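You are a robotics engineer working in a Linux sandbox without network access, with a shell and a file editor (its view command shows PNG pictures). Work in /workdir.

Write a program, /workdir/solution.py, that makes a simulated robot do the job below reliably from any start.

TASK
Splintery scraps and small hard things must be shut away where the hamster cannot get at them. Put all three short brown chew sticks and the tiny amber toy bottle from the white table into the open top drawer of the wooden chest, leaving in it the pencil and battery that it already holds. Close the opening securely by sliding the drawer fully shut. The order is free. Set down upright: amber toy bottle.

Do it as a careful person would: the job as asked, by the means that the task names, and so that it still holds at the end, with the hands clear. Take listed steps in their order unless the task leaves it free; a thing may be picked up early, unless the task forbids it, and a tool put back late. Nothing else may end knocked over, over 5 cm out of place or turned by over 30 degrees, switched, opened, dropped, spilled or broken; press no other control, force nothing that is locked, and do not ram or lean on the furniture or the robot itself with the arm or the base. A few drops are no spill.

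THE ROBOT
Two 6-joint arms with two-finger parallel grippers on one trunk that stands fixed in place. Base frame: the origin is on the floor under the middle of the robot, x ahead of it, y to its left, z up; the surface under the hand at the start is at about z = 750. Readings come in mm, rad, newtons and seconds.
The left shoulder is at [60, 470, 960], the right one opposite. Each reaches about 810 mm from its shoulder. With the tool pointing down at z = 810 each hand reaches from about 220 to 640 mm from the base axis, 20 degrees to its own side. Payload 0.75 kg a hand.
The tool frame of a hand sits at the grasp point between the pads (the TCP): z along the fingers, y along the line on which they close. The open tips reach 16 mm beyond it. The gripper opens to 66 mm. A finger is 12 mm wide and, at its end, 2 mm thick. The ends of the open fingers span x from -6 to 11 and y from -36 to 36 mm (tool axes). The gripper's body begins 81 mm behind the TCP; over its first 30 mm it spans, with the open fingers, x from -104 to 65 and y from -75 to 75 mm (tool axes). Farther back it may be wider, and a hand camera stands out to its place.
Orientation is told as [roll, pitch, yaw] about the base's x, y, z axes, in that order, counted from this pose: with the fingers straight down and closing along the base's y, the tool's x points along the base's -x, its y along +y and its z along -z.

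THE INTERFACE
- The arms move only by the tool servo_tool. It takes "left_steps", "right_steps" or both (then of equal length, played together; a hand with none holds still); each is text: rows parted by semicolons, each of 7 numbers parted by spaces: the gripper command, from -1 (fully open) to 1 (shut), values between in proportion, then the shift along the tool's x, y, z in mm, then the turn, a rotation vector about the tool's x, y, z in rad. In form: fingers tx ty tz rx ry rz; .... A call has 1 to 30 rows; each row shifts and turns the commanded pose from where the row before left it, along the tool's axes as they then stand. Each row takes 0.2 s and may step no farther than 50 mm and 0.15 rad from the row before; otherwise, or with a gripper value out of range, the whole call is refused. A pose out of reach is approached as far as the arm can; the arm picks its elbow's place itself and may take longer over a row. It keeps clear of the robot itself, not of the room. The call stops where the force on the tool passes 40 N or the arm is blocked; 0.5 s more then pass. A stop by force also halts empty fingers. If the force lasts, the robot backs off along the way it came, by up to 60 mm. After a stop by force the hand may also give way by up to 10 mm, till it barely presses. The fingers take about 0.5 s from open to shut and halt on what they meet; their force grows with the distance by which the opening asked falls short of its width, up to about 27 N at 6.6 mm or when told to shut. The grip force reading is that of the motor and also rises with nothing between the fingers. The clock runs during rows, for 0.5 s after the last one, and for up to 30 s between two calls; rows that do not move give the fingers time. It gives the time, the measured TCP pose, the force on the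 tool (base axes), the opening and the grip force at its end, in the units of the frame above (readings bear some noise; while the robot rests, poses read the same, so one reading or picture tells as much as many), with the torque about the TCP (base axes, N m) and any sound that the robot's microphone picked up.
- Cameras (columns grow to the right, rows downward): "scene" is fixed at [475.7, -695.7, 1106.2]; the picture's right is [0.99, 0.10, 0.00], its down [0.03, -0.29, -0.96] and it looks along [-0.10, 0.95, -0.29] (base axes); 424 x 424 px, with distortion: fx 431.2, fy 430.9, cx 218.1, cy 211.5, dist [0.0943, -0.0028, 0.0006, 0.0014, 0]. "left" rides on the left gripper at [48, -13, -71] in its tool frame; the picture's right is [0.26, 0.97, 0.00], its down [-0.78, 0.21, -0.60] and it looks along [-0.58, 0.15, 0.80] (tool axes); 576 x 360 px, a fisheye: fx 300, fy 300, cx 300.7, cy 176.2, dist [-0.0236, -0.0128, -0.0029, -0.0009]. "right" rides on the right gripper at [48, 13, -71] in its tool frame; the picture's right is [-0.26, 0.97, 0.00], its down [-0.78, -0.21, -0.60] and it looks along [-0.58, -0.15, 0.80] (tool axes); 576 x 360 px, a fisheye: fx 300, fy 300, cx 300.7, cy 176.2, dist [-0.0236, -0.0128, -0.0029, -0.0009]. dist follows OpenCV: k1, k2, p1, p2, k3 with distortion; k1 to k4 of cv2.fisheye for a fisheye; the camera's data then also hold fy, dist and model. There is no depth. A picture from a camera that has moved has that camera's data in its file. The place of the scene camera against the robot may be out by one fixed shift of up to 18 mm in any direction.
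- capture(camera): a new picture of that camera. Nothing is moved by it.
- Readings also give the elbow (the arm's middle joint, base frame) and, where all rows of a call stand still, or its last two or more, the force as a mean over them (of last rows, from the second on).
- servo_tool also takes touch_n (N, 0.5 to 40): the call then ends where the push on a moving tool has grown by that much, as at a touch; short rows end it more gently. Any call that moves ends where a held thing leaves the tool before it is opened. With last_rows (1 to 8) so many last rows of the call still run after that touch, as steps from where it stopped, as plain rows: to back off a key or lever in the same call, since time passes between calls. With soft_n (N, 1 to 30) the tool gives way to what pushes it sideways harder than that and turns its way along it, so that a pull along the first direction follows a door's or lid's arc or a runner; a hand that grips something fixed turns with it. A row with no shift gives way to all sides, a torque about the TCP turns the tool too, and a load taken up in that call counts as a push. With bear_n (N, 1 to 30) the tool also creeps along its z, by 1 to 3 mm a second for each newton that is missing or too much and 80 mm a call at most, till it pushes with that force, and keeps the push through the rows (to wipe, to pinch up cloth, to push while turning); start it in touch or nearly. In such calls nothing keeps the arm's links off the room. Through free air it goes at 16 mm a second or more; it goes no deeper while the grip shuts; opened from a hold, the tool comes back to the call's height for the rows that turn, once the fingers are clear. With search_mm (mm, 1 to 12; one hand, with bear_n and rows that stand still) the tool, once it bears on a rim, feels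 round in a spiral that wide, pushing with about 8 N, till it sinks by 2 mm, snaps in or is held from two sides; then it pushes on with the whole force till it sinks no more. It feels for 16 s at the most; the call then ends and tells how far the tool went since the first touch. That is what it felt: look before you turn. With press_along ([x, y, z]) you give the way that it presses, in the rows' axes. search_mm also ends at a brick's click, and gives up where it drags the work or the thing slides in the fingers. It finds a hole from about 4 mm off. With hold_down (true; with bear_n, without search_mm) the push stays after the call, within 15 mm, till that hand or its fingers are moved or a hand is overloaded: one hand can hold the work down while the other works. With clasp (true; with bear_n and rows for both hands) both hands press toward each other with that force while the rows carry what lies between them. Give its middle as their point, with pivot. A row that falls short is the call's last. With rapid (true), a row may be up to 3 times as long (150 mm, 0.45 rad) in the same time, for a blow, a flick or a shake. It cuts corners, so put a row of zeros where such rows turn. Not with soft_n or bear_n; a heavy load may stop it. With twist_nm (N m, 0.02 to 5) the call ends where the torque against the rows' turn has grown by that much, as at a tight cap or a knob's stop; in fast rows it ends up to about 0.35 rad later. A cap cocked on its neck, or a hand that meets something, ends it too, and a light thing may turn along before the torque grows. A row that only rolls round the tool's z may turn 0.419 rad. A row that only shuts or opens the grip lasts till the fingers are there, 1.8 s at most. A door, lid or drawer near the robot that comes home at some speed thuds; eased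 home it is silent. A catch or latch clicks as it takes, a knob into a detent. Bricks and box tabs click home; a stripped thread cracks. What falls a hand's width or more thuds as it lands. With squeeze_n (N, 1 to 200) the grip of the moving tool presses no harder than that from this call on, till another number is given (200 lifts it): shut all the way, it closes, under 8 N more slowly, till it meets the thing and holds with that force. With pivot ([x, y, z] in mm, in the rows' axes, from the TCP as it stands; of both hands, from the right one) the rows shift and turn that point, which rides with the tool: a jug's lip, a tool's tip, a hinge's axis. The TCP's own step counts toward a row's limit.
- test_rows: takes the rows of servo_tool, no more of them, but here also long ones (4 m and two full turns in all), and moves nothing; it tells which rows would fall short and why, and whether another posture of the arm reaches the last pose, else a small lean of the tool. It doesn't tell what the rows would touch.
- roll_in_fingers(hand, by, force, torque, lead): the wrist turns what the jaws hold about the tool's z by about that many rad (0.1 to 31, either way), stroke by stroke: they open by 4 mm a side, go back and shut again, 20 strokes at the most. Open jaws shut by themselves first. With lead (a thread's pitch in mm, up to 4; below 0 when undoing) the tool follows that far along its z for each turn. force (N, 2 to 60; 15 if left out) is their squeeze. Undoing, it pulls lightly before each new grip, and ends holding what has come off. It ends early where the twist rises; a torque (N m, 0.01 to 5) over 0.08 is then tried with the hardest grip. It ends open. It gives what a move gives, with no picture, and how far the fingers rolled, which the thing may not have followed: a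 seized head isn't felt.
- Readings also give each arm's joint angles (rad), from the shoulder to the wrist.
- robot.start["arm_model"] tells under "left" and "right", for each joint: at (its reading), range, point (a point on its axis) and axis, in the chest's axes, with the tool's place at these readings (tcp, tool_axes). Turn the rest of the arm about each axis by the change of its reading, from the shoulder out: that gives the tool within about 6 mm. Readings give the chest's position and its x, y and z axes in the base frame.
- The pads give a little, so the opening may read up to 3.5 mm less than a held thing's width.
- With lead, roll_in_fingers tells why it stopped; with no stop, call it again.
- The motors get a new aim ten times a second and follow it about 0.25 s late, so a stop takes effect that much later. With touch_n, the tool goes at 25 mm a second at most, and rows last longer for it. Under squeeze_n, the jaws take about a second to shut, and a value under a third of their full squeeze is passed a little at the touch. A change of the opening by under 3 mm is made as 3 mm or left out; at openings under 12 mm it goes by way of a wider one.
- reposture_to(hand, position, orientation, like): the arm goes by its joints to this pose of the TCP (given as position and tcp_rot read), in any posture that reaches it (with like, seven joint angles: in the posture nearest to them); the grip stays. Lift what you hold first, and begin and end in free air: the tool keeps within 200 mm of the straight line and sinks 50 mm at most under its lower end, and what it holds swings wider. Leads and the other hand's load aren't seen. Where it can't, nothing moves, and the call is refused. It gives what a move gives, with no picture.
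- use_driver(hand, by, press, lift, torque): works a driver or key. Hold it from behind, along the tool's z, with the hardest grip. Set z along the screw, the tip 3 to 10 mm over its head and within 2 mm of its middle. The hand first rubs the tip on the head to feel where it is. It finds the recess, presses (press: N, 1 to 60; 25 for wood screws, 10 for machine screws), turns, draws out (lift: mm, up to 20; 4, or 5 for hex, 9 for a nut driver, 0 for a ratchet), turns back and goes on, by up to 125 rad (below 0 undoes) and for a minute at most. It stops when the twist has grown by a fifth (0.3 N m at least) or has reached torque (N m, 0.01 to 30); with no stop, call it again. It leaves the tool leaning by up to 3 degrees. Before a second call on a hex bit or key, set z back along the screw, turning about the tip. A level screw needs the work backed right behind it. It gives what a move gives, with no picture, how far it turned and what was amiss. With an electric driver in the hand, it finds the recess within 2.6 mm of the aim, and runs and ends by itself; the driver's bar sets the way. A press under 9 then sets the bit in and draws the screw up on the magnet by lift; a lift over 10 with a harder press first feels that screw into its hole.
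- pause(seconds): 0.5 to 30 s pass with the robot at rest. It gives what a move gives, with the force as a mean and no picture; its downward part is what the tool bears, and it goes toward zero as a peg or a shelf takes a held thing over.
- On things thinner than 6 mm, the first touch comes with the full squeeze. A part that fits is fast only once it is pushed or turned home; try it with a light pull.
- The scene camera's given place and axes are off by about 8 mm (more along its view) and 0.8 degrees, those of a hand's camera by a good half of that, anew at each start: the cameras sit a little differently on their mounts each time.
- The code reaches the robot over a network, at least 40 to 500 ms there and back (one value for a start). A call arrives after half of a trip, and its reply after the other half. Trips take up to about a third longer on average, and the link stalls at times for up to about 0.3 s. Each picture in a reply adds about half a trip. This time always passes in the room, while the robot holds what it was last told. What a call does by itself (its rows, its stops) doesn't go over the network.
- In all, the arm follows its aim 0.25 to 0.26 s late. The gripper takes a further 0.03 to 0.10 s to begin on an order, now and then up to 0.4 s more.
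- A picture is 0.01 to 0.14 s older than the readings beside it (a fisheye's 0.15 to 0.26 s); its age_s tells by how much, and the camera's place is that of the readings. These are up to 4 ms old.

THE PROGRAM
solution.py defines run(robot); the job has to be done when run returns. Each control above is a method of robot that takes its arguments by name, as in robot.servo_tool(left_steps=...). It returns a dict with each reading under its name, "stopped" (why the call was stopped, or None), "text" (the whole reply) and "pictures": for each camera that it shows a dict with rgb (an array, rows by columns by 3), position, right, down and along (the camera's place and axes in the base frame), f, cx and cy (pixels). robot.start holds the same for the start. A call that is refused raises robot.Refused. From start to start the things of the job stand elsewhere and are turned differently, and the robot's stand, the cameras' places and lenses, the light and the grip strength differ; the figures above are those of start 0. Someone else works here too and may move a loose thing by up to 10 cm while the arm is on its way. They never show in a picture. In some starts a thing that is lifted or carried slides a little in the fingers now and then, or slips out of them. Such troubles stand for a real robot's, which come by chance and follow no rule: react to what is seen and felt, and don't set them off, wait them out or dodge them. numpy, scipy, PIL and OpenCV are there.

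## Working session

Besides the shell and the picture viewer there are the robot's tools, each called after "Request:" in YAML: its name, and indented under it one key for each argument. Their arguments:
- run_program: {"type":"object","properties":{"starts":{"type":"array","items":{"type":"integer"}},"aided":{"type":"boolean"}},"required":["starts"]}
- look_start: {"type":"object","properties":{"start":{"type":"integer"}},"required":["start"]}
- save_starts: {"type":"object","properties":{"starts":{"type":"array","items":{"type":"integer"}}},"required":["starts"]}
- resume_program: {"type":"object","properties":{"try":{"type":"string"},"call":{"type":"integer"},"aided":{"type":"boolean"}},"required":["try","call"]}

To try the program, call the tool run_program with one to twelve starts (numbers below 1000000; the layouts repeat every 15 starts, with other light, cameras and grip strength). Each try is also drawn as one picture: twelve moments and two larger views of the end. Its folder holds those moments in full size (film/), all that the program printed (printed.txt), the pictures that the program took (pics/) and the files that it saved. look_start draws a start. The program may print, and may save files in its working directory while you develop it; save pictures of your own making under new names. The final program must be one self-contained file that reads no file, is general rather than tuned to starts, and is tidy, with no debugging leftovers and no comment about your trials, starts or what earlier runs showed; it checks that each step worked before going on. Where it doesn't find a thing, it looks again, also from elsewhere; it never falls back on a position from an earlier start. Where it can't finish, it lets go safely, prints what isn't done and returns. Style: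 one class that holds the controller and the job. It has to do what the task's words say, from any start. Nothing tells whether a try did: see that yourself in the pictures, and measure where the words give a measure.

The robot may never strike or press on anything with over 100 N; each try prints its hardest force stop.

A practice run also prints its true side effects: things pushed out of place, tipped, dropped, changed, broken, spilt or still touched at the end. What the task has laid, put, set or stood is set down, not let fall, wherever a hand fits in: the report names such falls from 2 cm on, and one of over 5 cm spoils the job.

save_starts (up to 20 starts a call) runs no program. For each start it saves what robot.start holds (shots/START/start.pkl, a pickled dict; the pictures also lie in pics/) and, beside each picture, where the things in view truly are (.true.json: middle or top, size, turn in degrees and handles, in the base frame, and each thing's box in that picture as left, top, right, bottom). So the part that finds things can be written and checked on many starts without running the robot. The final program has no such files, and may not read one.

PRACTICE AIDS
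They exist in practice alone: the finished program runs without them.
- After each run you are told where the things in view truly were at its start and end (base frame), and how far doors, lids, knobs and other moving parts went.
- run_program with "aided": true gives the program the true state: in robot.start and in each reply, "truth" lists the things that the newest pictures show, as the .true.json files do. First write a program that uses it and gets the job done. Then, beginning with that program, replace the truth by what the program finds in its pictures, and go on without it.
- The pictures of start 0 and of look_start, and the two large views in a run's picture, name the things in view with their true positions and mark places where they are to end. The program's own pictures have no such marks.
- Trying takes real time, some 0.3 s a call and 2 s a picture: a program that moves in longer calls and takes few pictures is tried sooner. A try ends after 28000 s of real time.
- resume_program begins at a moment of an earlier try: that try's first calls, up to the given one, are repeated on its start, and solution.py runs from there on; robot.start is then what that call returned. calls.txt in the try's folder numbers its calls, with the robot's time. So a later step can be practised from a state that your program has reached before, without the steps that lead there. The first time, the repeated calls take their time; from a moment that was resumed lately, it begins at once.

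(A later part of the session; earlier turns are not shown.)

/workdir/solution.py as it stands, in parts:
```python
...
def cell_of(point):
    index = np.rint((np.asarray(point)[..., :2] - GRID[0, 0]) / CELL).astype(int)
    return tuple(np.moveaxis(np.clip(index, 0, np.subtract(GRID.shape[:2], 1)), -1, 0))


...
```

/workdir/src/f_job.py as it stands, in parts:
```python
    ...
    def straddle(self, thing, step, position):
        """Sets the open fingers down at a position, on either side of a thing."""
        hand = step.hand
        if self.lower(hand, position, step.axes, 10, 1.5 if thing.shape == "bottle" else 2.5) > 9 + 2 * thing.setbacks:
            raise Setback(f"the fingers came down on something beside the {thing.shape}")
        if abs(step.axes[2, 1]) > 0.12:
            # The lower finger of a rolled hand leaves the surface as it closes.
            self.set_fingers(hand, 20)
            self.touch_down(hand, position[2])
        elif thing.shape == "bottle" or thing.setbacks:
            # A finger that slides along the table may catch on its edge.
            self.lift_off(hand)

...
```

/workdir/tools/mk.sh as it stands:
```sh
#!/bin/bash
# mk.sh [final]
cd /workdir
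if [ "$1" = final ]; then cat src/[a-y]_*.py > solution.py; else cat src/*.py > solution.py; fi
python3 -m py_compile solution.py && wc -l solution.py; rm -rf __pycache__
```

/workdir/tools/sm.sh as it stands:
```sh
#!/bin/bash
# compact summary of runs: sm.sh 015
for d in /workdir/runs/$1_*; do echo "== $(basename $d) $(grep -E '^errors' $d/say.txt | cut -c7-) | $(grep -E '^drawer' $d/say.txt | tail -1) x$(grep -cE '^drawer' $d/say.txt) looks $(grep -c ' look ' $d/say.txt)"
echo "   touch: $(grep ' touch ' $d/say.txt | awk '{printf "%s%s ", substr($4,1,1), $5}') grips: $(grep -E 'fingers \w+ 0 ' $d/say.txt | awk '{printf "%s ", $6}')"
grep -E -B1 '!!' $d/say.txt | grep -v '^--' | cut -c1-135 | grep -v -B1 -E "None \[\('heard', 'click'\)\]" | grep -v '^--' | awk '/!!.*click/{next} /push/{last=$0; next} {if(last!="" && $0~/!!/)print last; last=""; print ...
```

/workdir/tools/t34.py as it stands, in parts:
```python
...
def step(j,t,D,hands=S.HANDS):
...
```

```bash
cd /workdir; tools/sm.sh 023 | grep -E 'touch|!!|SETB' | cut -c1-200; grep -B16 -A10 'SETBACK' runs/023_start108/say.txt | cut -c1-150; for r in 013_start3 019_start78; do echo $r; grep -E 'plan stick table \[(29|30). |touch|fingers' runs/$r/say.txt | grep -A3 -E 'plan stick' | head -8 | cut -c1-150; done
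```

```text
   touch: r2.6 r2.2 l2.4 l2.7 r2.0 r1.6 l2.4 l2.6 l3.8 l2.5 r3.3 r1.9 l2.1 l3.0  grips: 11.3 11.3 10.1 10.1 10.1 10.1 10.1 0.0 
   touch: r3.8 r4.7 l2.1 l2.0 l1.4 l1.7 l6.2 r1.9 r2.4 l2.6 l1.3 r2.5 r2.4 l1.9 l0.4  grips: 11.2 11.2 20.1 10.2 10.2 10.2 10.0 10.0 0.0 
SETBACK the fingers missed the stick
   touch: r2.6 r3.1 l2.2 l3.6 l2.7 l2.1 l3.6 l1.8 r1.9 r1.4 l2.8 l1.3  grips: 11.4 11.2 10.0 10.2 10.0 10.2 0.0 
   touch: r2.1 r5.9 l2.4 l4.0 r2.6 r3.3 l2.2 l0.7 r2.5 r2.8 l1.3 l-0.4 r2.3 r2.8 l0.4 l-0.4  grips: 11.4 11.6 10.1 10.1 10.1 10.1 10.1 10.1 0.0 
   touch: l2.6 l4.5 r1.0 r0.3 l1.8 l2.3 r0.4 r0.3 l1.9 l1.9 r1.3 r0.8 l1.7 l2.4  grips: 11.3 10.3 10.1 10.3 10.3 10.3 10.3 0.0 
   touch: l2.9 l1.4 r2.4 r1.7 l1.0 l1.5 r1.2 r1.3 l0.8 l-0.2 r1.9 r1.4 l1.6 l1.6  grips: 11.3 10.1 10.1 10.1 10.1 10.1 10.1 0.0 
   touch: r2.3 r6.3 l2.2 l3.4 r2.7 r3.4 l3.7 l1.1 l2.9 l0.5 r3.3 r3.2 l2.9 l-0.3  grips: 11.4 11.3 10.1 10.2 10.1 10.2 10.1 0.0 
   touch: l1.4 l1.7 r1.6 r1.9 l1.0 l1.5 r1.0 r2.2 l1.3 l2.4 r2.2 r1.9 l1.2 l4.3  grips: 11.3 10.3 10.1 10.3 10.1 10.1 10.1 0.0 
   . #173 t252 l [279. -18. 840.] err [-0.4 -1.8  0.6] [ 0.  -0.3 -0.5] F [1.3, -3.4, 5.6]
#175 t253 look left [233. -32. 911.] st4[298.6  -9.3] / 4
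plan stick table [298.6  -9.3] left>drawer pitch 0 skew 0 roll 0 cost 1.0 [480. 220.] 330.0
   . #177 t259 l [278. -19. 846.] err [-0.9  1.7 -4. ] [0.9 0.4 0.1] F [-1.2, 3.0, -6.8]
   . #178 t259 l [302.  -9. 846.] err [ 2.  -2.3 -1.2] [-0.3 -0.3 -0.2] F [-0.7, 1.3, -6.4]
   . #179 t260 l [302.  -9. 826.] err [2.7 1.7 6.2] [-0.7 -0.3  0.8] F [1.8, -6.0, 3.7]
   . #180 t262 l [302.  -9. 790.] err [-1.4 -0.   1.6] [-0.2  0.1 -0.4] F [0.7, -1.5, 4.9]
   . #181 t263 l [300.  -9. 776.] err [ 0.2 -0.6 -0.9] [ 0. -0. -0.] F [0.4, -0.4, 5.1]
   . #182 t264 l [300. -10. 773.] err [-1.2  0.8 -1.1] [ 0.3  0.2 -0.1] F [-3.8, 9.2, 5.2]
   . #183 t265 l [299.  -9. 769.] err [-0.2 -0.  -0.3] [0.1 0.1 0. ] F [-4.5, 9.0, 4.5]
   . #184 t266 l [299.  -9. 766.] err [ 0.3 -0.1  1.2] [-0.1 -0.1  0. ] F [-2.0, 6.5, 8.5]
   . #185 t266 l [299.  -9. 765.] err [ 0.  -0.2  2.5] [-0.  0. -0.] F [-4.1, 11.3, 9.9]
   . #186 t267 l [299.  -9. 765.] err [ 0.  -0.1  2.5] [-0.  0. -0.] F [-6.7, 15.0, 11.3]
   . #187 t268 l [299.  -9. 771.] err [ 0.  0. -4.] [0. 0. 0.] F [-1.0, 4.7, 8.1]
#187 t268 touch left 1.4 err [-2.3 -0.2  1.4] F [-1.0, 4.7, 8.1]
#188 t274 fingers left 0 20.1 14.8
SETBACK the fingers missed the stick
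   . #189 t274 l [299. -11. 765.] err [0.  0.  2.5] [0. 0. 0.] F [2.4, -4.4, 10.9]
   . #190 t275 l [299. -11. 765.] err [0.  0.  2.5] [0. 0. 0.] F [-6.7, 15.6, 14.6]
   . #191 t276 l [299. -11. 765.] err [0.  0.  2.5] [0. 0. 0.] F [-7.7, 16.0, 17.2]
   . #192 t277 l [299. -11. 774.] err [-0.   0.1 -6.5] [ 0. -0.  0.] F [-3.7, 8.4, 10.6]
   . #194 t280 l [300.  -8. 827.] err [ -2.2  -2.6 -12.6] [ 0.5  0.3 -0.1] F [0.4, 1.0, -9.1]
plan stick table [298.6  -9.3] left>drawer pitch 10 skew -7 roll 0 cost 1.7 [480. 180.] 255.0
   . #195 t283 l [297. -11. 865.] err [-0.  -0.1  3.8] [-0.  0. -0.] F [0.6, 0.3, -8.5]
   . #196 t285 l [277.  -8. 865.] err [ 1.8  1.3 -0.2] [ 0.  -0.5  0.4] F [11.2, -23.2, -3.4]
   . #197 t286 l [277.  -8. 840.] err [-0.1 -1.2  6.5] [-1.1 -0.2 -0.1] F [-5.2, 11.9, 1.0]
#199 t287 look left [230.   2. 915.] st5[298.8  -9.4] st7[ 399.7 -133.2] / 4
013_start3
019_start78
```

```bash
cd /workdir; python3 - <<'E'
def sub(f,a,b):
    s=open(f).read(); assert s.count(a)==1,(f,a,s.count(a)); open(f,'w').write(s.replace(a,b))
sub('src/f_job.py','''        if abs(step.axes[2, 1]) > 0.12:
''','''        tips = position + np.outer([-1, 1], (step.opening / 2 + 5) * step.axes[:, 1])
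        if abs(step.axes[2, 1]) > 0.12:
''')
sub('src/f_job.py','''        elif thing.shape == "bottle" or thing.setbacks:
''','''        elif thing.shape == "bottle" or thing.setbacks or not self.clear[thing.level][cell_of(tips)].all():
''')
E
tools/mk.sh final; python3 -m pyflakes solution.py 2>&1 | head; python3 -m pycodestyle --max-line-length=120 solution.py 2>&1 | head; awk 'length>120' solution.py; grep -n -E 'open\(|import |print\(' solution.py; grep -n -B2 -A1 '^    # [A-Z][a-z]*[ .]' solution.py | head -60; tail -c 200 solution.py | cat -A | tail -5
python3 - <<'E'
import re,ast
s=open('/workdir/solution.py').read()
names=set(re.findall(r'^([A-Z_]{2,})\b',s,re.M))|set(re.findall(r'\b([A-Z_]{3,})\b',s))|set(re.findall(r'def (\w+)',s))
print([n for n in names if len(re.findall(r'\b'+n+r'\b',s))<2])
E
```

```text
1232 solution.py
python3.13: No module named pyflakes
python3.13: No module named pycodestyle
6:import itertools
7:from contextlib import suppress
8:from types import SimpleNamespace
10:import cv2
11:import numpy as np
12:from scipy.linalg import block_diag
13:from scipy.spatial.transform import Rotation
1091:                print("Setback:", setback)
1220:            print("Stopped:", setback)
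1228:        print("Not done: " + "; ".join(undone) if undone else "Done: everything is in the drawer, and it is shut.")
236-        self.clear = {level: np.zeros(GRID.shape[:2], bool) for level in LEVELS}
237-
238:    # Kinematics. Joints: heading, rise, elbow bend, forearm roll, wrist pitch, tool roll.
239-
--
291-        return position + axes @ shift, axes @ turn
292-
293:    # Seeing.
294-
--
476-        return found
477-
478:    # Keeping track. The estimate holds both arms' errors, then x, y and yaw of each thing.
479-
--
614-
615-
616:    # Moving. A posture is the joints' true angles: their readings with the estimated offsets.
617-
--
729-        self.park(HANDS[1 - HANDS.index(hand)])
730-
731:    # Planning.
732-
--
872-        return best
873-
874:    # Finding things.
875-
--
965-        return [thing for thing in self.things if thing.level == "drawer" and thing.shape in WANTED]
966-
967:    # Moving things.
968-
--
1095-                    thing.setbacks += 1
1096-
1097:    # Shutting the drawer. Friction in a straightening elbow reads as a push and would stop the arm early,
1098-    # so the closed left fingers push in strokes that come from the wrist while the elbow stays as it is.
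        print("Not done: " + "; ".join(undone) if undone else "Done: everything is in the drawer, and it is shut.")$
$
$
def run(robot):$
    Job(robot).run()$
['MORPH_CLOSE', 'INTER_LINEAR', 'MORPH_ELLIPSE', '__init__', 'CC_STAT_AREA', 'BORDER_CONSTANT']
```

```bash
cd /workdir; python3 - <<'E'
s=open('src/c_see.py').read(); open('src/c_see.py','w').write(s.rstrip('\n')+'\n')
E
tools/mk.sh final; grep -n -B3 '# Moving\. ' solution.py; python3 - <<'E'
s=open('/workdir/solution.py').read()
import re
print([s[:m.start()].count('\n')+1 for m in re.finditer(r'\n\n\n +\S',s)], [i+1 for i,l in enumerate(s.split('\n')) if l!=l.rstrip()])
E
cp solution.py /workdir/final_v1.py.txt; md5sum solution.py
```

```text
1231 solution.py
612-        chest = chest[cell_of(placed(np.outer(depths, [1, 0, 0]), pose))]
613-        return SimpleNamespace(pose=pose, travel=depths[chest.argmax()] + CHEST_OVERHANG, score=score, clicked=False)
614-
615:    # Moving. A posture is the joints' true angles: their readings with the estimated offsets.
[] []
b205c0a270ae1e1a65eec9488cd44393  solution.py
```

Request:
run_program:
  starts: [138,131,132,133,134,135,136,137]

```text
start 138: the program ran to its end; ended at 522 s after 396 calls; force stops 0; side effects: none; picture: runs/024_start138/film.png
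truly, at the start (base frame, mm): chew stick middle [300.0, -10.0, 755.0], turned -179.0 degrees; top right craft chest drawer inside top [573.0, 256.0, 790.0], turned -90.0 degrees; chew stick middle [401.0, -133.0, 755.0], turned -146.0 degrees; chew stick middle [577.0, -93.0, 755.0], turned -134.0 degrees; amber toy bottle middle [478.0, -9.0, 766.0], turned -114.0 degrees; top right craft chest drawer middle [519.0, 256.0, 805.0], slid to 340.0 (shut 0.0, open 343.0); pencil middle [544.0, 259.0, 794.0], turned -73.0 degrees; aa battery middle [645.0, 244.0, 797.0], turned -70.0 degrees
truly, at the end (base frame, mm): chew stick middle [921.0, 344.0, 796.0], turned 105.0 degrees; chew stick middle [820.0, 238.0, 796.0], turned -119.0 degrees; chew stick middle [804.0, 302.0, 796.0], turned -120.0 degrees; amber toy bottle middle [823.0, 160.0, 807.0], turned 146.0 degrees; top right craft chest drawer middle [859.0, 256.0, 805.0], slid to 0.0 (shut 0.0, open 343.0); carrot cube middle [527.0, -482.0, 767.0], turned 73.0 degrees; food pellet middle [525.0, -530.0, 768.0], turned -87.0 degrees; apple piece middle [523.0, -403.0, 767.0], turned 72.0 degrees; apple piece middle [558.0, -462.0, 767.0], turned -84.0 degrees; food pellet middle [566.0, -507.0, 768.0], turned -34.0 degrees; broccoli floret middle [558.0, -539.0, 768.0], turned -59.0 degrees; wooden board middle [565.0, -470.0, 756.0], turned -88.0 degrees; bamboo feeding tongs middle [571.0, -340.0, 754.0], turned -90.0 degrees; carrot mini sushi middle [535.0, -654.0, 765.0], turned -56.0 degrees; food pellet middle [604.0, -477.0, 768.0], turned 71.0 degrees; carrot cube middle [606.0, -436.0, 768.0], turned -55.0 degrees
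truly, parts that move: top right craft chest drawer slides from 0 (shut) to 343 (open) mm: 340 at the start, -0 to 341 on the way, 0 at the end; tongs arm turns from 0 (shut) to 8 (open) degrees: -0 at the start, -0 to -0 on the way, -0 at the end; second right craft chest drawer slides from 0 (shut) to 343 (open) mm: 0 at the start, 0 to 0 on the way, 0 at the end; kitchen scale tare button slides from 0 (shut) to 2 (open) mm: -0 at the start, -0 to -0 on the way, -0 at the end; top left craft chest drawer slides from 0 (shut) to 343 (open) mm: 0 at the start, 0 to 0 on the way, 0 at the end; third right craft chest drawer slides from 0 (shut) to 343 (open) mm: 0 at the start, 0 to 0 on the way, 0 at the end; second left craft chest drawer slides from 0 (shut) to 343 (open) mm: 0 at the start, 0 to 0 on the way, 0 at the end
Done: everything is in the drawer, and it is shut.

start 131: the program ran to its end; ended at 566 s after 442 calls; force stops 0; side effects: none; picture: runs/024_start131/film.png
truly, at the start (base frame, mm): chew stick middle [345.0, -58.0, 755.0], turned -55.0 degrees; top right craft chest drawer inside top [573.0, 256.0, 790.0], turned -90.0 degrees; chew stick middle [555.0, -98.0, 755.0], turned 132.0 degrees; chew stick middle [489.0, -93.0, 755.0], turned -83.0 degrees; amber toy bottle middle [350.0, -111.0, 766.0], turned -11.0 degrees; top right craft chest drawer middle [519.0, 256.0, 805.0], slid to 340.0 (shut 0.0, open 343.0); pencil middle [544.0, 259.0, 794.0], turned -73.0 degrees; aa battery middle [645.0, 244.0, 797.0], turned -70.0 degrees; feed bowl middle [560.0, -260.0, 767.0], turned -90.0 degrees; teaspoon middle [580.0, -170.0, 757.0], turned 5.0 degrees; bamboo feeding tongs middle [571.0, -340.0,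 754.0], turned -90.0 degrees; tongs arm middle [572.0, -329.0, 754.0], turned to -0.0 degrees (shut 0.0, open 8.0); kitchen scale tare button middle [674.0, -255.0, 769.0], slid to -0.0 (shut 0.0, open 2.0)
truly, at the end (base frame, mm): chew stick middle [816.0, 279.0, 796.0], turned -105.0 degrees; chew stick middle [940.0, 241.0, 796.0], turned -60.0 degrees; chew stick middle [936.0, 297.0, 796.0], turned -30.0 degrees; amber toy bottle middle [838.0, 200.0, 807.0], turned 53.0 degrees; top right craft chest drawer middle [859.0, 256.0, 805.0], slid to 0.0 (shut 0.0, open 343.0); carrot cube middle [527.0, -482.0, 767.0], turned 73.0 degrees; apple piece middle [523.0, -403.0, 767.0], turned 72.0 degrees; food pellet middle [525.0, -530.0, 768.0], turned -87.0 degrees; apple piece middle [558.0, -462.0, 767.0], turned -84.0 degrees; food pellet middle [566.0, -507.0, 768.0], turned -34.0 degrees; broccoli floret middle [558.0, -539.0, 768.0], turned -59.0 degrees; wooden board middle [565.0, -470.0, 756.0], turned -88.0 degrees; bamboo feeding tongs middle [571.0, -340.0, 754.0], turned -90.0 degrees; carrot mini sushi middle [535.0, -654.0, 765.0], turned -56.0 degrees; food pellet middle [604.0, -477.0, 768.0], turned 71.0 degrees; carrot cube middle [606.0, -436.0, 768.0], turned -55.0 degrees
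truly, parts that move: top right craft chest drawer slides from 0 (shut) to 343 (open) mm: 340 at the start, -0 to 340 on the way, 0 at the end; tongs arm turns from 0 (shut) to 8 (open) degrees: -0 at the start, -0 to -0 on the way, -0 at the end; kitchen scale tare button slides from 0 (shut) to 2 (open) mm: -0 at the start, -0 to -0 on the way, -0 at the end; second right craft chest drawer slides from 0 (shut) to 343 (open) mm: 0 at the start, 0 to 0 on the way, 0 at the end; third right craft chest drawer slides from 0 (shut) to 343 (open) mm: 0 at the start, 0 to 0 on the way, 0 at the end; desk lamp switch slides from 0 (shut) to 2 (open) mm: -0 at the start, -0 to -0 on the way, -0 at the end; top left craft chest drawer slides from 0 (shut) to 343 (open) mm: 0 at the start, 0 to 0 on the way, 0 at the end; second left craft chest drawer slides from 0 (shut) to 343 (open) mm: 0 at the start, 0 to 0 on the way, 0 at the end
Done: everything is in the drawer, and it is shut.

start 132: the program ran to its end; ended at 580 s after 424 calls; force stops 0; side effects: none; picture: runs/024_start132/film.png
truly, at the start (base frame, mm): chew stick middle [259.0, -174.0, 755.0], turned -59.0 degrees; top right craft chest drawer inside top [573.0, 156.0, 790.0], turned -90.0 degrees; chew stick middle [465.0, -216.0, 755.0], turned -64.0 degrees; chew stick middle [600.0, -116.0, 755.0], turned -4.0 degrees; amber toy bottle middle [303.0, -122.0, 766.0], turned -55.0 degrees; top right craft chest drawer middle [519.0, 156.0, 805.0], slid to 340.0 (shut 0.0, open 343.0); pencil middle [544.0, 159.0, 794.0], turned -73.0 degrees; aa battery middle [645.0, 144.0, 797.0], turned -70.0 degrees; teaspoon middle [580.0, -270.0, 757.0], turned 5.0 degrees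; feed bowl middle [560.0, -360.0, 767.0], turned -90.0 degrees; bamboo feeding tongs middle [571.0, -440.0, 754.0], turned -90.0 degrees; tongs arm middle [572.0, -429.0, 754.0], turned to -0.0 degrees (shut 0.0, open 8.0); kitchen scale tare button middle [674.0, -355.0, 769.0], slid to -0.0 (shut 0.0, open 2.0); apple piece middle [523.0, -503.0, 767.0], turned 72.0 degrees; pumpkin seed middle [520.0, -538.0, 763.0], turned -54.0 degrees; kitchen scale middle [760.0, -300.0, 759.0], turned -90.0 degrees
truly, at the end (base frame, mm): chew stick middle [801.0, 140.0, 796.0], turned 45.0 degrees; chew stick middle [799.0, 199.0, 796.0], turned -151.0 degrees; chew stick middle [864.0, 92.0, 796.0], turned 120.0 degrees; amber toy bottle middle [820.0, 58.0, 807.0], turned -120.0 degrees; top right craft chest drawer middle [859.0, 156.0, 805.0], slid to 0.0 (shut 0.0, open 343.0); apple piece middle [523.0, -503.0, 767.0], turned 72.0 degrees; carrot cube middle [527.0, -582.0, 767.0], turned 73.0 degrees; bamboo feeding tongs middle [571.0, -440.0, 754.0], turned -90.0 degrees; apple piece middle [558.0, -562.0, 767.0], turned -84.0 degrees; food pellet middle [525.0, -630.0, 768.0], turned -87.0 degrees; feed bowl middle [560.0, -360.0, 767.0], turned -90.0 degrees; tongs arm middle [572.0, -429.0, 754.0], turned to -0.0 degrees (shut 0.0, open 8.0); wooden board middle [565.0, -570.0, 756.0], turned -88.0 degrees; food pellet middle [566.0, -607.0, 768.0], turned -34.0 degrees; broccoli floret middle [558.0, -639.0, 768.0], turned -59.0 degrees; carrot cube middle [606.0, -536.0, 768.0], turned -55.0 degrees
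truly, parts that move: top right craft chest drawer slides from 0 (shut) to 343 (open) mm: 340 at the start, -0 to 340 on the way, 0 at the end; tongs arm turns from 0 (shut) to 8 (open) degrees: -0 at the start, -0 to -0 on the way, -0 at the end; kitchen scale tare button slides from 0 (shut) to 2 (open) mm: -0 at the start, -0 to -0 on the way, -0 at the end; second right craft chest drawer slides from 0 (shut) to 343 (open) mm: 0 at the start, 0 to 0 on the way, 0 at the end; top left craft chest drawer slides from 0 (shut) to 343 (open) mm: 0 at the start, 0 to 0 on the way, 0 at the end; desk lamp switch slides from 0 (shut) to 2 (open) mm: -0 at the start, -0 to -0 on the way, -0 at the end; second left craft chest drawer slides from 0 (shut) to 343 (open) mm: 0 at the start, 0 to 0 on the way, 0 at the end; third right craft chest drawer slides from 0 (shut) to 343 (open) mm: 0 at the start, 0 to 0 on the way, 0 at the end
Done: everything is in the drawer, and it is shut.

start 133: the program ran to its end; ended at 676 s after 467 calls; force stops 0; side effects: none; picture: runs/024_start133/film.png
truly, at the start (base frame, mm): chew stick middle [334.0, -178.0, 755.0], turned -111.0 degrees; top right craft chest drawer inside top [573.0, 156.0, 790.0], turned -90.0 degrees; chew stick middle [603.0, -182.0, 755.0], turned -137.0 degrees; chew stick middle [481.0, -198.0, 755.0], turned 112.0 degrees; amber toy bottle middle [425.0, -251.0, 766.0], turned -88.0 degrees; top right craft chest drawer middle [519.0, 156.0, 805.0], slid to 340.0 (shut 0.0, open 343.0); pencil middle [544.0, 159.0, 794.0], turned -73.0 degrees; teaspoon middle [580.0, -270.0, 757.0], turned 5.0 degrees; feed bowl middle [560.0, -360.0, 767.0], turned -90.0 degrees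; aa battery middle [645.0, 144.0, 797.0], turned -70.0 degrees; bamboo feeding tongs middle [571.0, -440.0, 754.0], turned -90.0 degrees; tongs arm middle [572.0, -429.0, 754.0], turned to -0.0 degrees (shut 0.0, open 8.0); kitchen scale tare button middle [674.0, -355.0, 769.0], slid to -0.0 (shut 0.0, open 2.0); apple piece middle [523.0, -503.0, 767.0], turned 72.0 degrees; pumpkin seed middle [573.0, -511.0, 763.0], turned -7.0 degrees
truly, at the end (base frame, mm): chew stick middle [802.0, 144.0, 796.0], turned -135.0 degrees; chew stick middle [938.0, 221.0, 796.0], turned 30.0 degrees; chew stick middle [803.0, 203.0, 796.0], turned 30.0 degrees; amber toy bottle middle [822.0, 62.0, 807.0], turned -94.0 degrees; top right craft chest drawer middle [859.0, 156.0, 805.0], slid to 0.0 (shut 0.0, open 343.0); apple piece middle [523.0, -503.0, 767.0], turned 72.0 degrees; carrot cube middle [527.0, -582.0, 767.0], turned 73.0 degrees; bamboo feeding tongs middle [571.0, -440.0, 754.0], turned -90.0 degrees; apple piece middle [558.0, -562.0, 767.0], turned -84.0 degrees; food pellet middle [525.0, -630.0, 768.0], turned -87.0 degrees; feed bowl middle [560.0, -360.0, 767.0], turned -90.0 degrees; tongs arm middle [572.0, -429.0, 754.0], turned to -0.0 degrees (shut 0.0, open 8.0); wooden board middle [565.0, -570.0, 756.0], turned -88.0 degrees; food pellet middle [566.0, -607.0, 768.0], turned -34.0 degrees; broccoli floret middle [558.0, -639.0, 768.0], turned -59.0 degrees; carrot cube middle [606.0, -536.0, 768.0], turned -55.0 degrees
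truly, parts that move: top right craft chest drawer slides from 0 (shut) to 343 (open) mm: 340 at the start, -0 to 340 on the way, 0 at the end; tongs arm turns from 0 (shut) to 8 (open) degrees: -0 at the start, -0 to -0 on the way, -0 at the end; kitchen scale tare button slides from 0 (shut) to 2 (open) mm: -0 at the start, -0 to -0 on the way, -0 at the end; second right craft chest drawer slides from 0 (shut) to 343 (open) mm: 0 at the start, 0 to 0 on the way, 0 at the end; third right craft chest drawer slides from 0 (shut) to 343 (open) mm: 0 at the start, 0 to 0 on the way, 0 at the end; desk lamp switch slides from 0 (shut) to 2 (open) mm: -0 at the start, -0 to -0 on the way, -0 at the end; top left craft chest drawer slides from 0 (shut) to 343 (open) mm: 0 at the start, 0 to 0 on the way, 0 at the end; second left craft chest drawer slides from 0 (shut) to 343 (open) mm: 0 at the start, 0 to 0 on the way, 0 at the end
Done: everything is in the drawer, and it is shut.

start 134: the program ran to its end; ended at 593 s after 435 calls; force stops 0; side effects: none; picture: runs/024_start134/film.png
truly, at the start (base frame, mm): chew stick middle [381.0, -22.0, 755.0], turned 143.0 degrees; top right craft chest drawer inside top [573.0, 256.0, 790.0], turned -90.0 degrees; chew stick middle [517.0, -26.0, 755.0], turned 7.0 degrees; chew stick middle [572.0, -95.0, 755.0], turned 8.0 degrees; amber toy bottle middle [406.0, -148.0, 766.0], turned -107.0 degrees; top right craft chest drawer middle [519.0, 256.0, 805.0], slid to 340.0 (shut 0.0, open 343.0); pencil middle [544.0, 259.0, 794.0], turned -73.0 degrees; feed bowl middle [560.0, -260.0, 767.0], turned -90.0 degrees; teaspoon middle [580.0, -170.0, 757.0], turned 5.0 degrees; aa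 battery middle [645.0, 244.0, 797.0], turned -70.0 degrees; bamboo feeding tongs middle [571.0, -340.0, 754.0], turned -90.0 degrees; tongs arm middle [572.0, -329.0, 754.0], turned to -0.0 degrees (shut 0.0, open 8.0); apple piece middle [523.0, -403.0, 767.0], turned 72.0 degrees
truly, at the end (base frame, mm): chew stick middle [913.0, 321.0, 796.0], turned 105.0 degrees; chew stick middle [816.0, 283.0, 796.0], turned 60.0 degrees; chew stick middle [797.0, 163.0, 796.0], turned 45.0 degrees; amber toy bottle middle [836.0, 221.0, 807.0], turned -42.0 degrees; top right craft chest drawer middle [859.0, 256.0, 805.0], slid to 0.0 (shut 0.0, open 343.0); carrot cube middle [527.0, -482.0, 767.0], turned 73.0 degrees; apple piece middle [523.0, -403.0, 767.0], turned 72.0 degrees; food pellet middle [525.0, -530.0, 768.0], turned -87.0 degrees; apple piece middle [558.0, -462.0, 767.0], turned -84.0 degrees; food pellet middle [566.0, -507.0, 768.0], turned -34.0 degrees; broccoli floret middle [558.0, -539.0, 768.0], turned -59.0 degrees; wooden board middle [565.0, -470.0, 756.0], turned -88.0 degrees; bamboo feeding tongs middle [571.0, -340.0, 754.0], turned -90.0 degrees; carrot mini sushi middle [535.0, -654.0, 765.0], turned -56.0 degrees; food pellet middle [604.0, -477.0, 768.0], turned 71.0 degrees; carrot cube middle [606.0, -436.0, 768.0], turned -55.0 degrees
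truly, parts that move: top right craft chest drawer slides from 0 (shut) to 343 (open) mm: 340 at the start, -0 to 340.5 on the way, 0 at the end; tongs arm turns from 0 (shut) to 8 (open) degrees: -0 at the start, -0 to -0 on the way, -0 at the end; kitchen scale tare button slides from 0 (shut) to 2 (open) mm: -0 at the start, -0 to -0 on the way, -0 at the end; second right craft chest drawer slides from 0 (shut) to 343 (open) mm: 0 at the start, 0 to 0 on the way, 0 at the end; third right craft chest drawer slides from 0 (shut) to 343 (open) mm: 0 at the start, 0 to 0 on the way, 0 at the end; top left craft chest drawer slides from 0 (shut) to 343 (open) mm: 0 at the start, 0 to 0 on the way, 0 at the end; second left craft chest drawer slides from 0 (shut) to 343 (open) mm: 0 at the start, 0 to 0 on the way, 0 at the end
Done: everything is in the drawer, and it is shut.

start 135: the program ran to its end; ended at 606 s after 424 calls; force stops 0; side effects: none; picture: runs/024_start135/film.png
truly, at the start (base frame, mm): chew stick middle [430.0, -114.0, 755.0], turned 5.0 degrees; top right craft chest drawer inside top [623.0, 256.0, 790.0], turned -90.0 degrees; chew stick middle [577.0, -101.0, 755.0], turned 3.0 degrees; chew stick middle [567.0, -25.0, 755.0], turned 151.0 degrees; amber toy bottle middle [483.0, -168.0, 766.0], turned -9.0 degrees; top right craft chest drawer middle [569.0, 256.0, 805.0], slid to 340.0 (shut 0.0, open 343.0); pencil middle [594.0, 259.0, 794.0], turned -73.0 degrees; aa battery middle [695.0, 244.0, 797.0], turned -70.0 degrees; feed bowl middle [610.0, -260.0, 767.0], turned -90.0 degrees; teaspoon middle [630.0, -170.0, 757.0], turned 5.0 degrees; bamboo feeding tongs middle [621.0, -340.0, 754.0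], turned -90.0 degrees
truly, at the end (base frame, mm): chew stick middle [855.0, 276.0, 796.0], turned 149.0 degrees; chew stick middle [856.0, 334.0, 796.0], turned -45.0 degrees; amber toy bottle middle [876.0, 199.0, 807.0], turned 50.0 degrees; top right craft chest drawer middle [909.0, 256.0, 805.0], slid to -0.0 (shut 0.0, open 343.0); carrot cube middle [577.0, -482.0, 767.0], turned 73.0 degrees; apple piece middle [573.0, -403.0, 767.0], turned 72.0 degrees; food pellet middle [575.0, -530.0, 768.0], turned -87.0 degrees; apple piece middle [608.0, -462.0, 767.0], turned -84.0 degrees; broccoli floret middle [608.0, -539.0, 768.0], turned -59.0 degrees; food pellet middle [616.0, -507.0, 768.0], turned -34.0 degrees; wooden board middle [615.0, -470.0, 756.0], turned -88.0 degrees; bamboo feeding tongs middle [621.0, -340.0, 754.0], turned -90.0 degrees; carrot mini sushi middle [585.0, -654.0, 765.0], turned -56.0 degrees
truly, parts that move: top right craft chest drawer slides from 0 (shut) to 343 (open) mm: 340 at the start, -0 to 340.2 on the way, -0 at the end; tongs arm turns from 0 (shut) to 8 (open) degrees: -0 at the start, -0 to -0 on the way, -0 at the end; kitchen scale tare button slides from 0 (shut) to 2 (open) mm: -0 at the start, -0 to -0 on the way, -0 at the end; second right craft chest drawer slides from 0 (shut) to 343 (open) mm: 0 at the start, 0 to 0 on the way, 0 at the end; third right craft chest drawer slides from 0 (shut) to 343 (open) mm: 0 at the start, 0 to 0 on the way, 0 at the end; top left craft chest drawer slides from 0 (shut) to 343 (open) mm: 0 at the start, 0 to 0 on the way, 0 at the end; second left craft chest drawer slides from 0 (shut) to 343 (open) mm: 0 at the start, 0 to 0 on the way, 0 at the end; third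 left craft chest drawer slides from 0 (shut) to 343 (open) mm: 0 at the start, 0 to 0 on the way, 0 at the end
Done: everything is in the drawer, and it is shut.

start 136: the program ran to its end; ended at 722 s after 475 calls; force stops 0; side effects: none; picture: runs/024_start136/film.png
truly, at the start (base frame, mm): chew stick middle [360.0, -130.0, 755.0], turned 0.0 degrees; top right craft chest drawer inside top [573.0, 156.0, 790.0], turned -90.0 degrees; chew stick middle [343.0, -178.0, 755.0], turned 148.0 degrees; chew stick middle [518.0, -209.0, 755.0], turned -143.0 degrees; amber toy bottle middle [516.0, -147.0, 766.0], turned -144.0 degrees; top right craft chest drawer middle [519.0, 156.0, 805.0], slid to 340.0 (shut 0.0, open 343.0); teaspoon middle [580.0, -270.0, 757.0], turned 5.0 degrees; pencil middle [544.0, 159.0, 794.0], turned -73.0 degrees; feed bowl middle [560.0, -360.0, 767.0], turned -90.0 degrees; bamboo feeding tongs middle [571.0, -440.0, 754.0], turned -90.0 degrees; tongs arm middle [572.0, -429.0, 754.0], turned to -0.0 degrees (shut 0.0, open 8.0); aa battery middle [645.0, 144.0, 797.0], turned -70.0 degrees; kitchen scale tare button middle [674.0, -355.0, 769.0], slid to -0.0 (shut 0.0, open 2.0); apple piece middle [523.0, -503.0, 767.0], turned 72.0 degrees
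truly, at the end (base frame, mm): chew stick middle [814.0, 154.0, 796.0], turned 76.0 degrees; chew stick middle [935.0, 197.0, 796.0], turned -31.0 degrees; chew stick middle [877.0, 56.0, 796.0], turned -45.0 degrees; amber toy bottle middle [814.0, 74.0, 807.0], turned 98.0 degrees; top right craft chest drawer middle [859.0, 156.0, 805.0], slid to 0.0 (shut 0.0, open 343.0); apple piece middle [523.0, -503.0, 767.0], turned 72.0 degrees; carrot cube middle [527.0, -582.0, 767.0], turned 73.0 degrees; bamboo feeding tongs middle [571.0, -440.0, 754.0], turned -90.0 degrees; food pellet middle [525.0, -630.0, 768.0], turned -87.0 degrees; apple piece middle [558.0, -562.0, 767.0], turned -84.0 degrees; feed bowl middle [560.0, -360.0, 767.0], turned -90.0 degrees; tongs arm middle [572.0, -429.0, 754.0], turned to -0.0 degrees (shut 0.0, open 8.0); wooden board middle [565.0, -570.0, 756.0], turned -88.0 degrees; food pellet middle [566.0, -607.0, 768.0], turned -34.0 degrees; broccoli floret middle [558.0, -639.0, 768.0], turned -59.0 degrees; carrot cube middle [606.0, -536.0, 768.0], turned -55.0 degrees
truly, parts that move: top right craft chest drawer slides from 0 (shut) to 343 (open) mm: 340 at the start, -0 to 340 on the way, 0 at the end; tongs arm turns from 0 (shut) to 8 (open) degrees: -0 at the start, -0 to -0 on the way, -0 at the end; kitchen scale tare button slides from 0 (shut) to 2 (open) mm: -0 at the start, -0 to -0 on the way, -0 at the end; second right craft chest drawer slides from 0 (shut) to 343 (open) mm: 0 at the start, 0 to 0 on the way, 0 at the end; third right craft chest drawer slides from 0 (shut) to 343 (open) mm: 0 at the start, 0 to 0 on the way, 0 at the end; desk lamp switch slides from 0 (shut) to 2 (open) mm: -0 at the start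, -0 to -0 on the way, -0 at the end; top left craft chest drawer slides from 0 (shut) to 343 (open) mm: 0 at the start, 0 to 0 on the way, 0 at the end; second left craft chest drawer slides from 0 (shut) to 343 (open) mm: 0 at the start, 0 to 0 on the way, 0 at the end
Done: everything is in the drawer, and it is shut.

start 137: the program ran to its end; ended at 659 s after 428 calls; force stops 0; side effects: none; picture: runs/024_start137/film.png
truly, at the start (base frame, mm): chew stick middle [334.0, -120.0, 755.0], turned -123.0 degrees; top right craft chest drawer inside top [573.0, 256.0, 790.0], turned -90.0 degrees; chew stick middle [507.0, -82.0, 755.0], turned 130.0 degrees; chew stick middle [624.0, -64.0, 755.0], turned 129.0 degrees; amber toy bottle middle [378.0, -111.0, 766.0], turned -147.0 degrees; top right craft chest drawer middle [519.0, 256.0, 805.0], slid to 340.0 (shut 0.0, open 343.0); pencil middle [544.0, 259.0, 794.0], turned -73.0 degrees; aa battery middle [645.0, 244.0, 797.0], turned -70.0 degrees; teaspoon middle [580.0, -170.0, 757.0], turned 5.0 degrees; feed bowl middle [560.0, -260.0, 767.0], turned -90.0 degrees; bamboo feeding tongs middle [571.0, -340.0, 754.0], turned -90.0 degrees; tongs arm middle [572.0, -329.0, 754.0], turned to -0.0 degrees (shut 0.0, open 8.0); kitchen scale tare button middle [674.0, -255.0, 769.0], slid to -0.0 (shut 0.0, open 2.0); apple piece middle [523.0, -403.0, 767.0], turned 72.0 degrees; pumpkin seed middle [520.0, -438.0, 763.0], turned -54.0 degrees; kitchen scale middle [760.0, -200.0, 759.0], turned -90.0 degrees
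truly, at the end (base frame, mm): chew stick middle [821.0, 199.0, 796.0], turned 150.0 degrees; chew stick middle [942.0, 265.0, 796.0], turned 89.0 degrees; chew stick middle [841.0, 240.0, 796.0], turned -31.0 degrees; amber toy bottle middle [822.0, 296.0, 807.0], turned 11.0 degrees; top right craft chest drawer middle [859.0, 256.0, 805.0], slid to 0.0 (shut 0.0, open 343.0); carrot cube middle [527.0, -482.0, 767.0], turned 73.0 degrees; apple piece middle [523.0, -403.0, 767.0], turned 72.0 degrees; food pellet middle [525.0, -530.0, 768.0], turned -87.0 degrees; apple piece middle [558.0, -462.0, 767.0], turned -84.0 degrees; food pellet middle [566.0, -507.0, 768.0], turned -34.0 degrees; broccoli floret middle [558.0, -539.0, 768.0], turned -59.0 degrees; wooden board middle [565.0, -470.0, 756.0], turned -88.0 degrees; bamboo feeding tongs middle [571.0, -340.0, 754.0], turned -90.0 degrees; carrot mini sushi middle [535.0, -654.0, 765.0], turned -56.0 degrees; food pellet middle [604.0, -477.0, 768.0], turned 71.0 degrees; carrot cube middle [606.0, -436.0, 768.0], turned -55.0 degrees
truly, parts that move: top right craft chest drawer slides from 0 (shut) to 343 (open) mm: 340 at the start, -0 to 340 on the way, 0 at the end; tongs arm turns from 0 (shut) to 8 (open) degrees: -0 at the start, -0 to -0 on the way, -0 at the end; kitchen scale tare button slides from 0 (shut) to 2 (open) mm: -0 at the start, -0 to -0 on the way, -0 at the end; second right craft chest drawer slides from 0 (shut) to 343 (open) mm: 0 at the start, 0 to 0 on the way, 0 at the end; third right craft chest drawer slides from 0 (shut) to 343 (open) mm: 0 at the start, 0 to 0 on the way, 0 at the end; top left craft chest drawer slides from 0 (shut) to 343 (open) mm: 0 at the start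, 0 to 0 on the way, 0 at the end; second left craft chest drawer slides from 0 (shut) to 343 (open) mm: 0 at the start, 0 to 0 on the way, 0 at the end
Done: everything is in the drawer, and it is shut.
```

```bash
cd /workdir; ls runs/024_start135/pics | grep png | tail -4; cat > tools/last.py <<'E'
import sys,glob,cv2,numpy as np
rows=[np.hstack([cv2.imread(f) for f in sorted(glob.glob(f'/workdir/runs/{r}/pics/*.png'))[-2:]]) for r in sys.argv[1:]]
cv2.imwrite('/workdir/view/m.png',np.vstack(rows))
E
python3 tools/last.py 024_start135
```

```text
355_left.png
392_left.png
397_left.png
400_left.png
```

View /workdir/view/m.png

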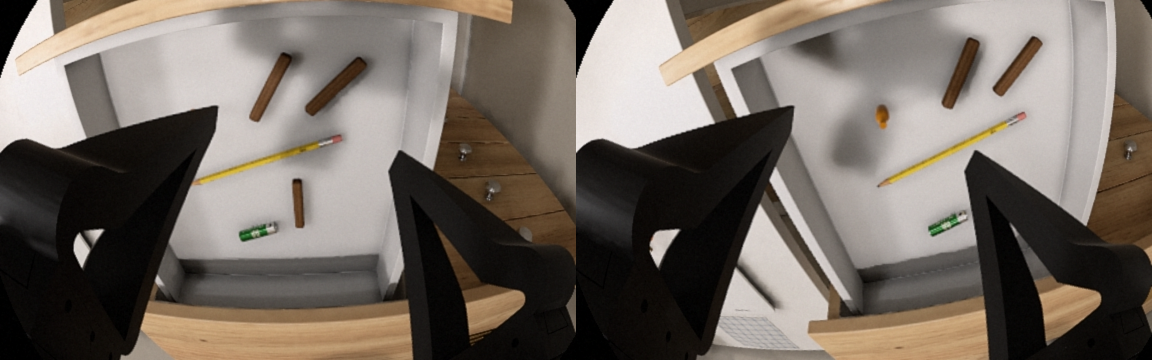

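```bash
cd /workdir && md5sum solution.py final_v1.py.txt && wc -l solution.py && ls
```

```text
b205c0a270ae1e1a65eec9488cd44393  solution.py
b205c0a270ae1e1a65eec9488cd44393  final_v1.py.txt
1231 solution.py
exp.py
exps
final_v1.py.txt
pics
runs
shots
solution.py
src
start0
tools
view
```

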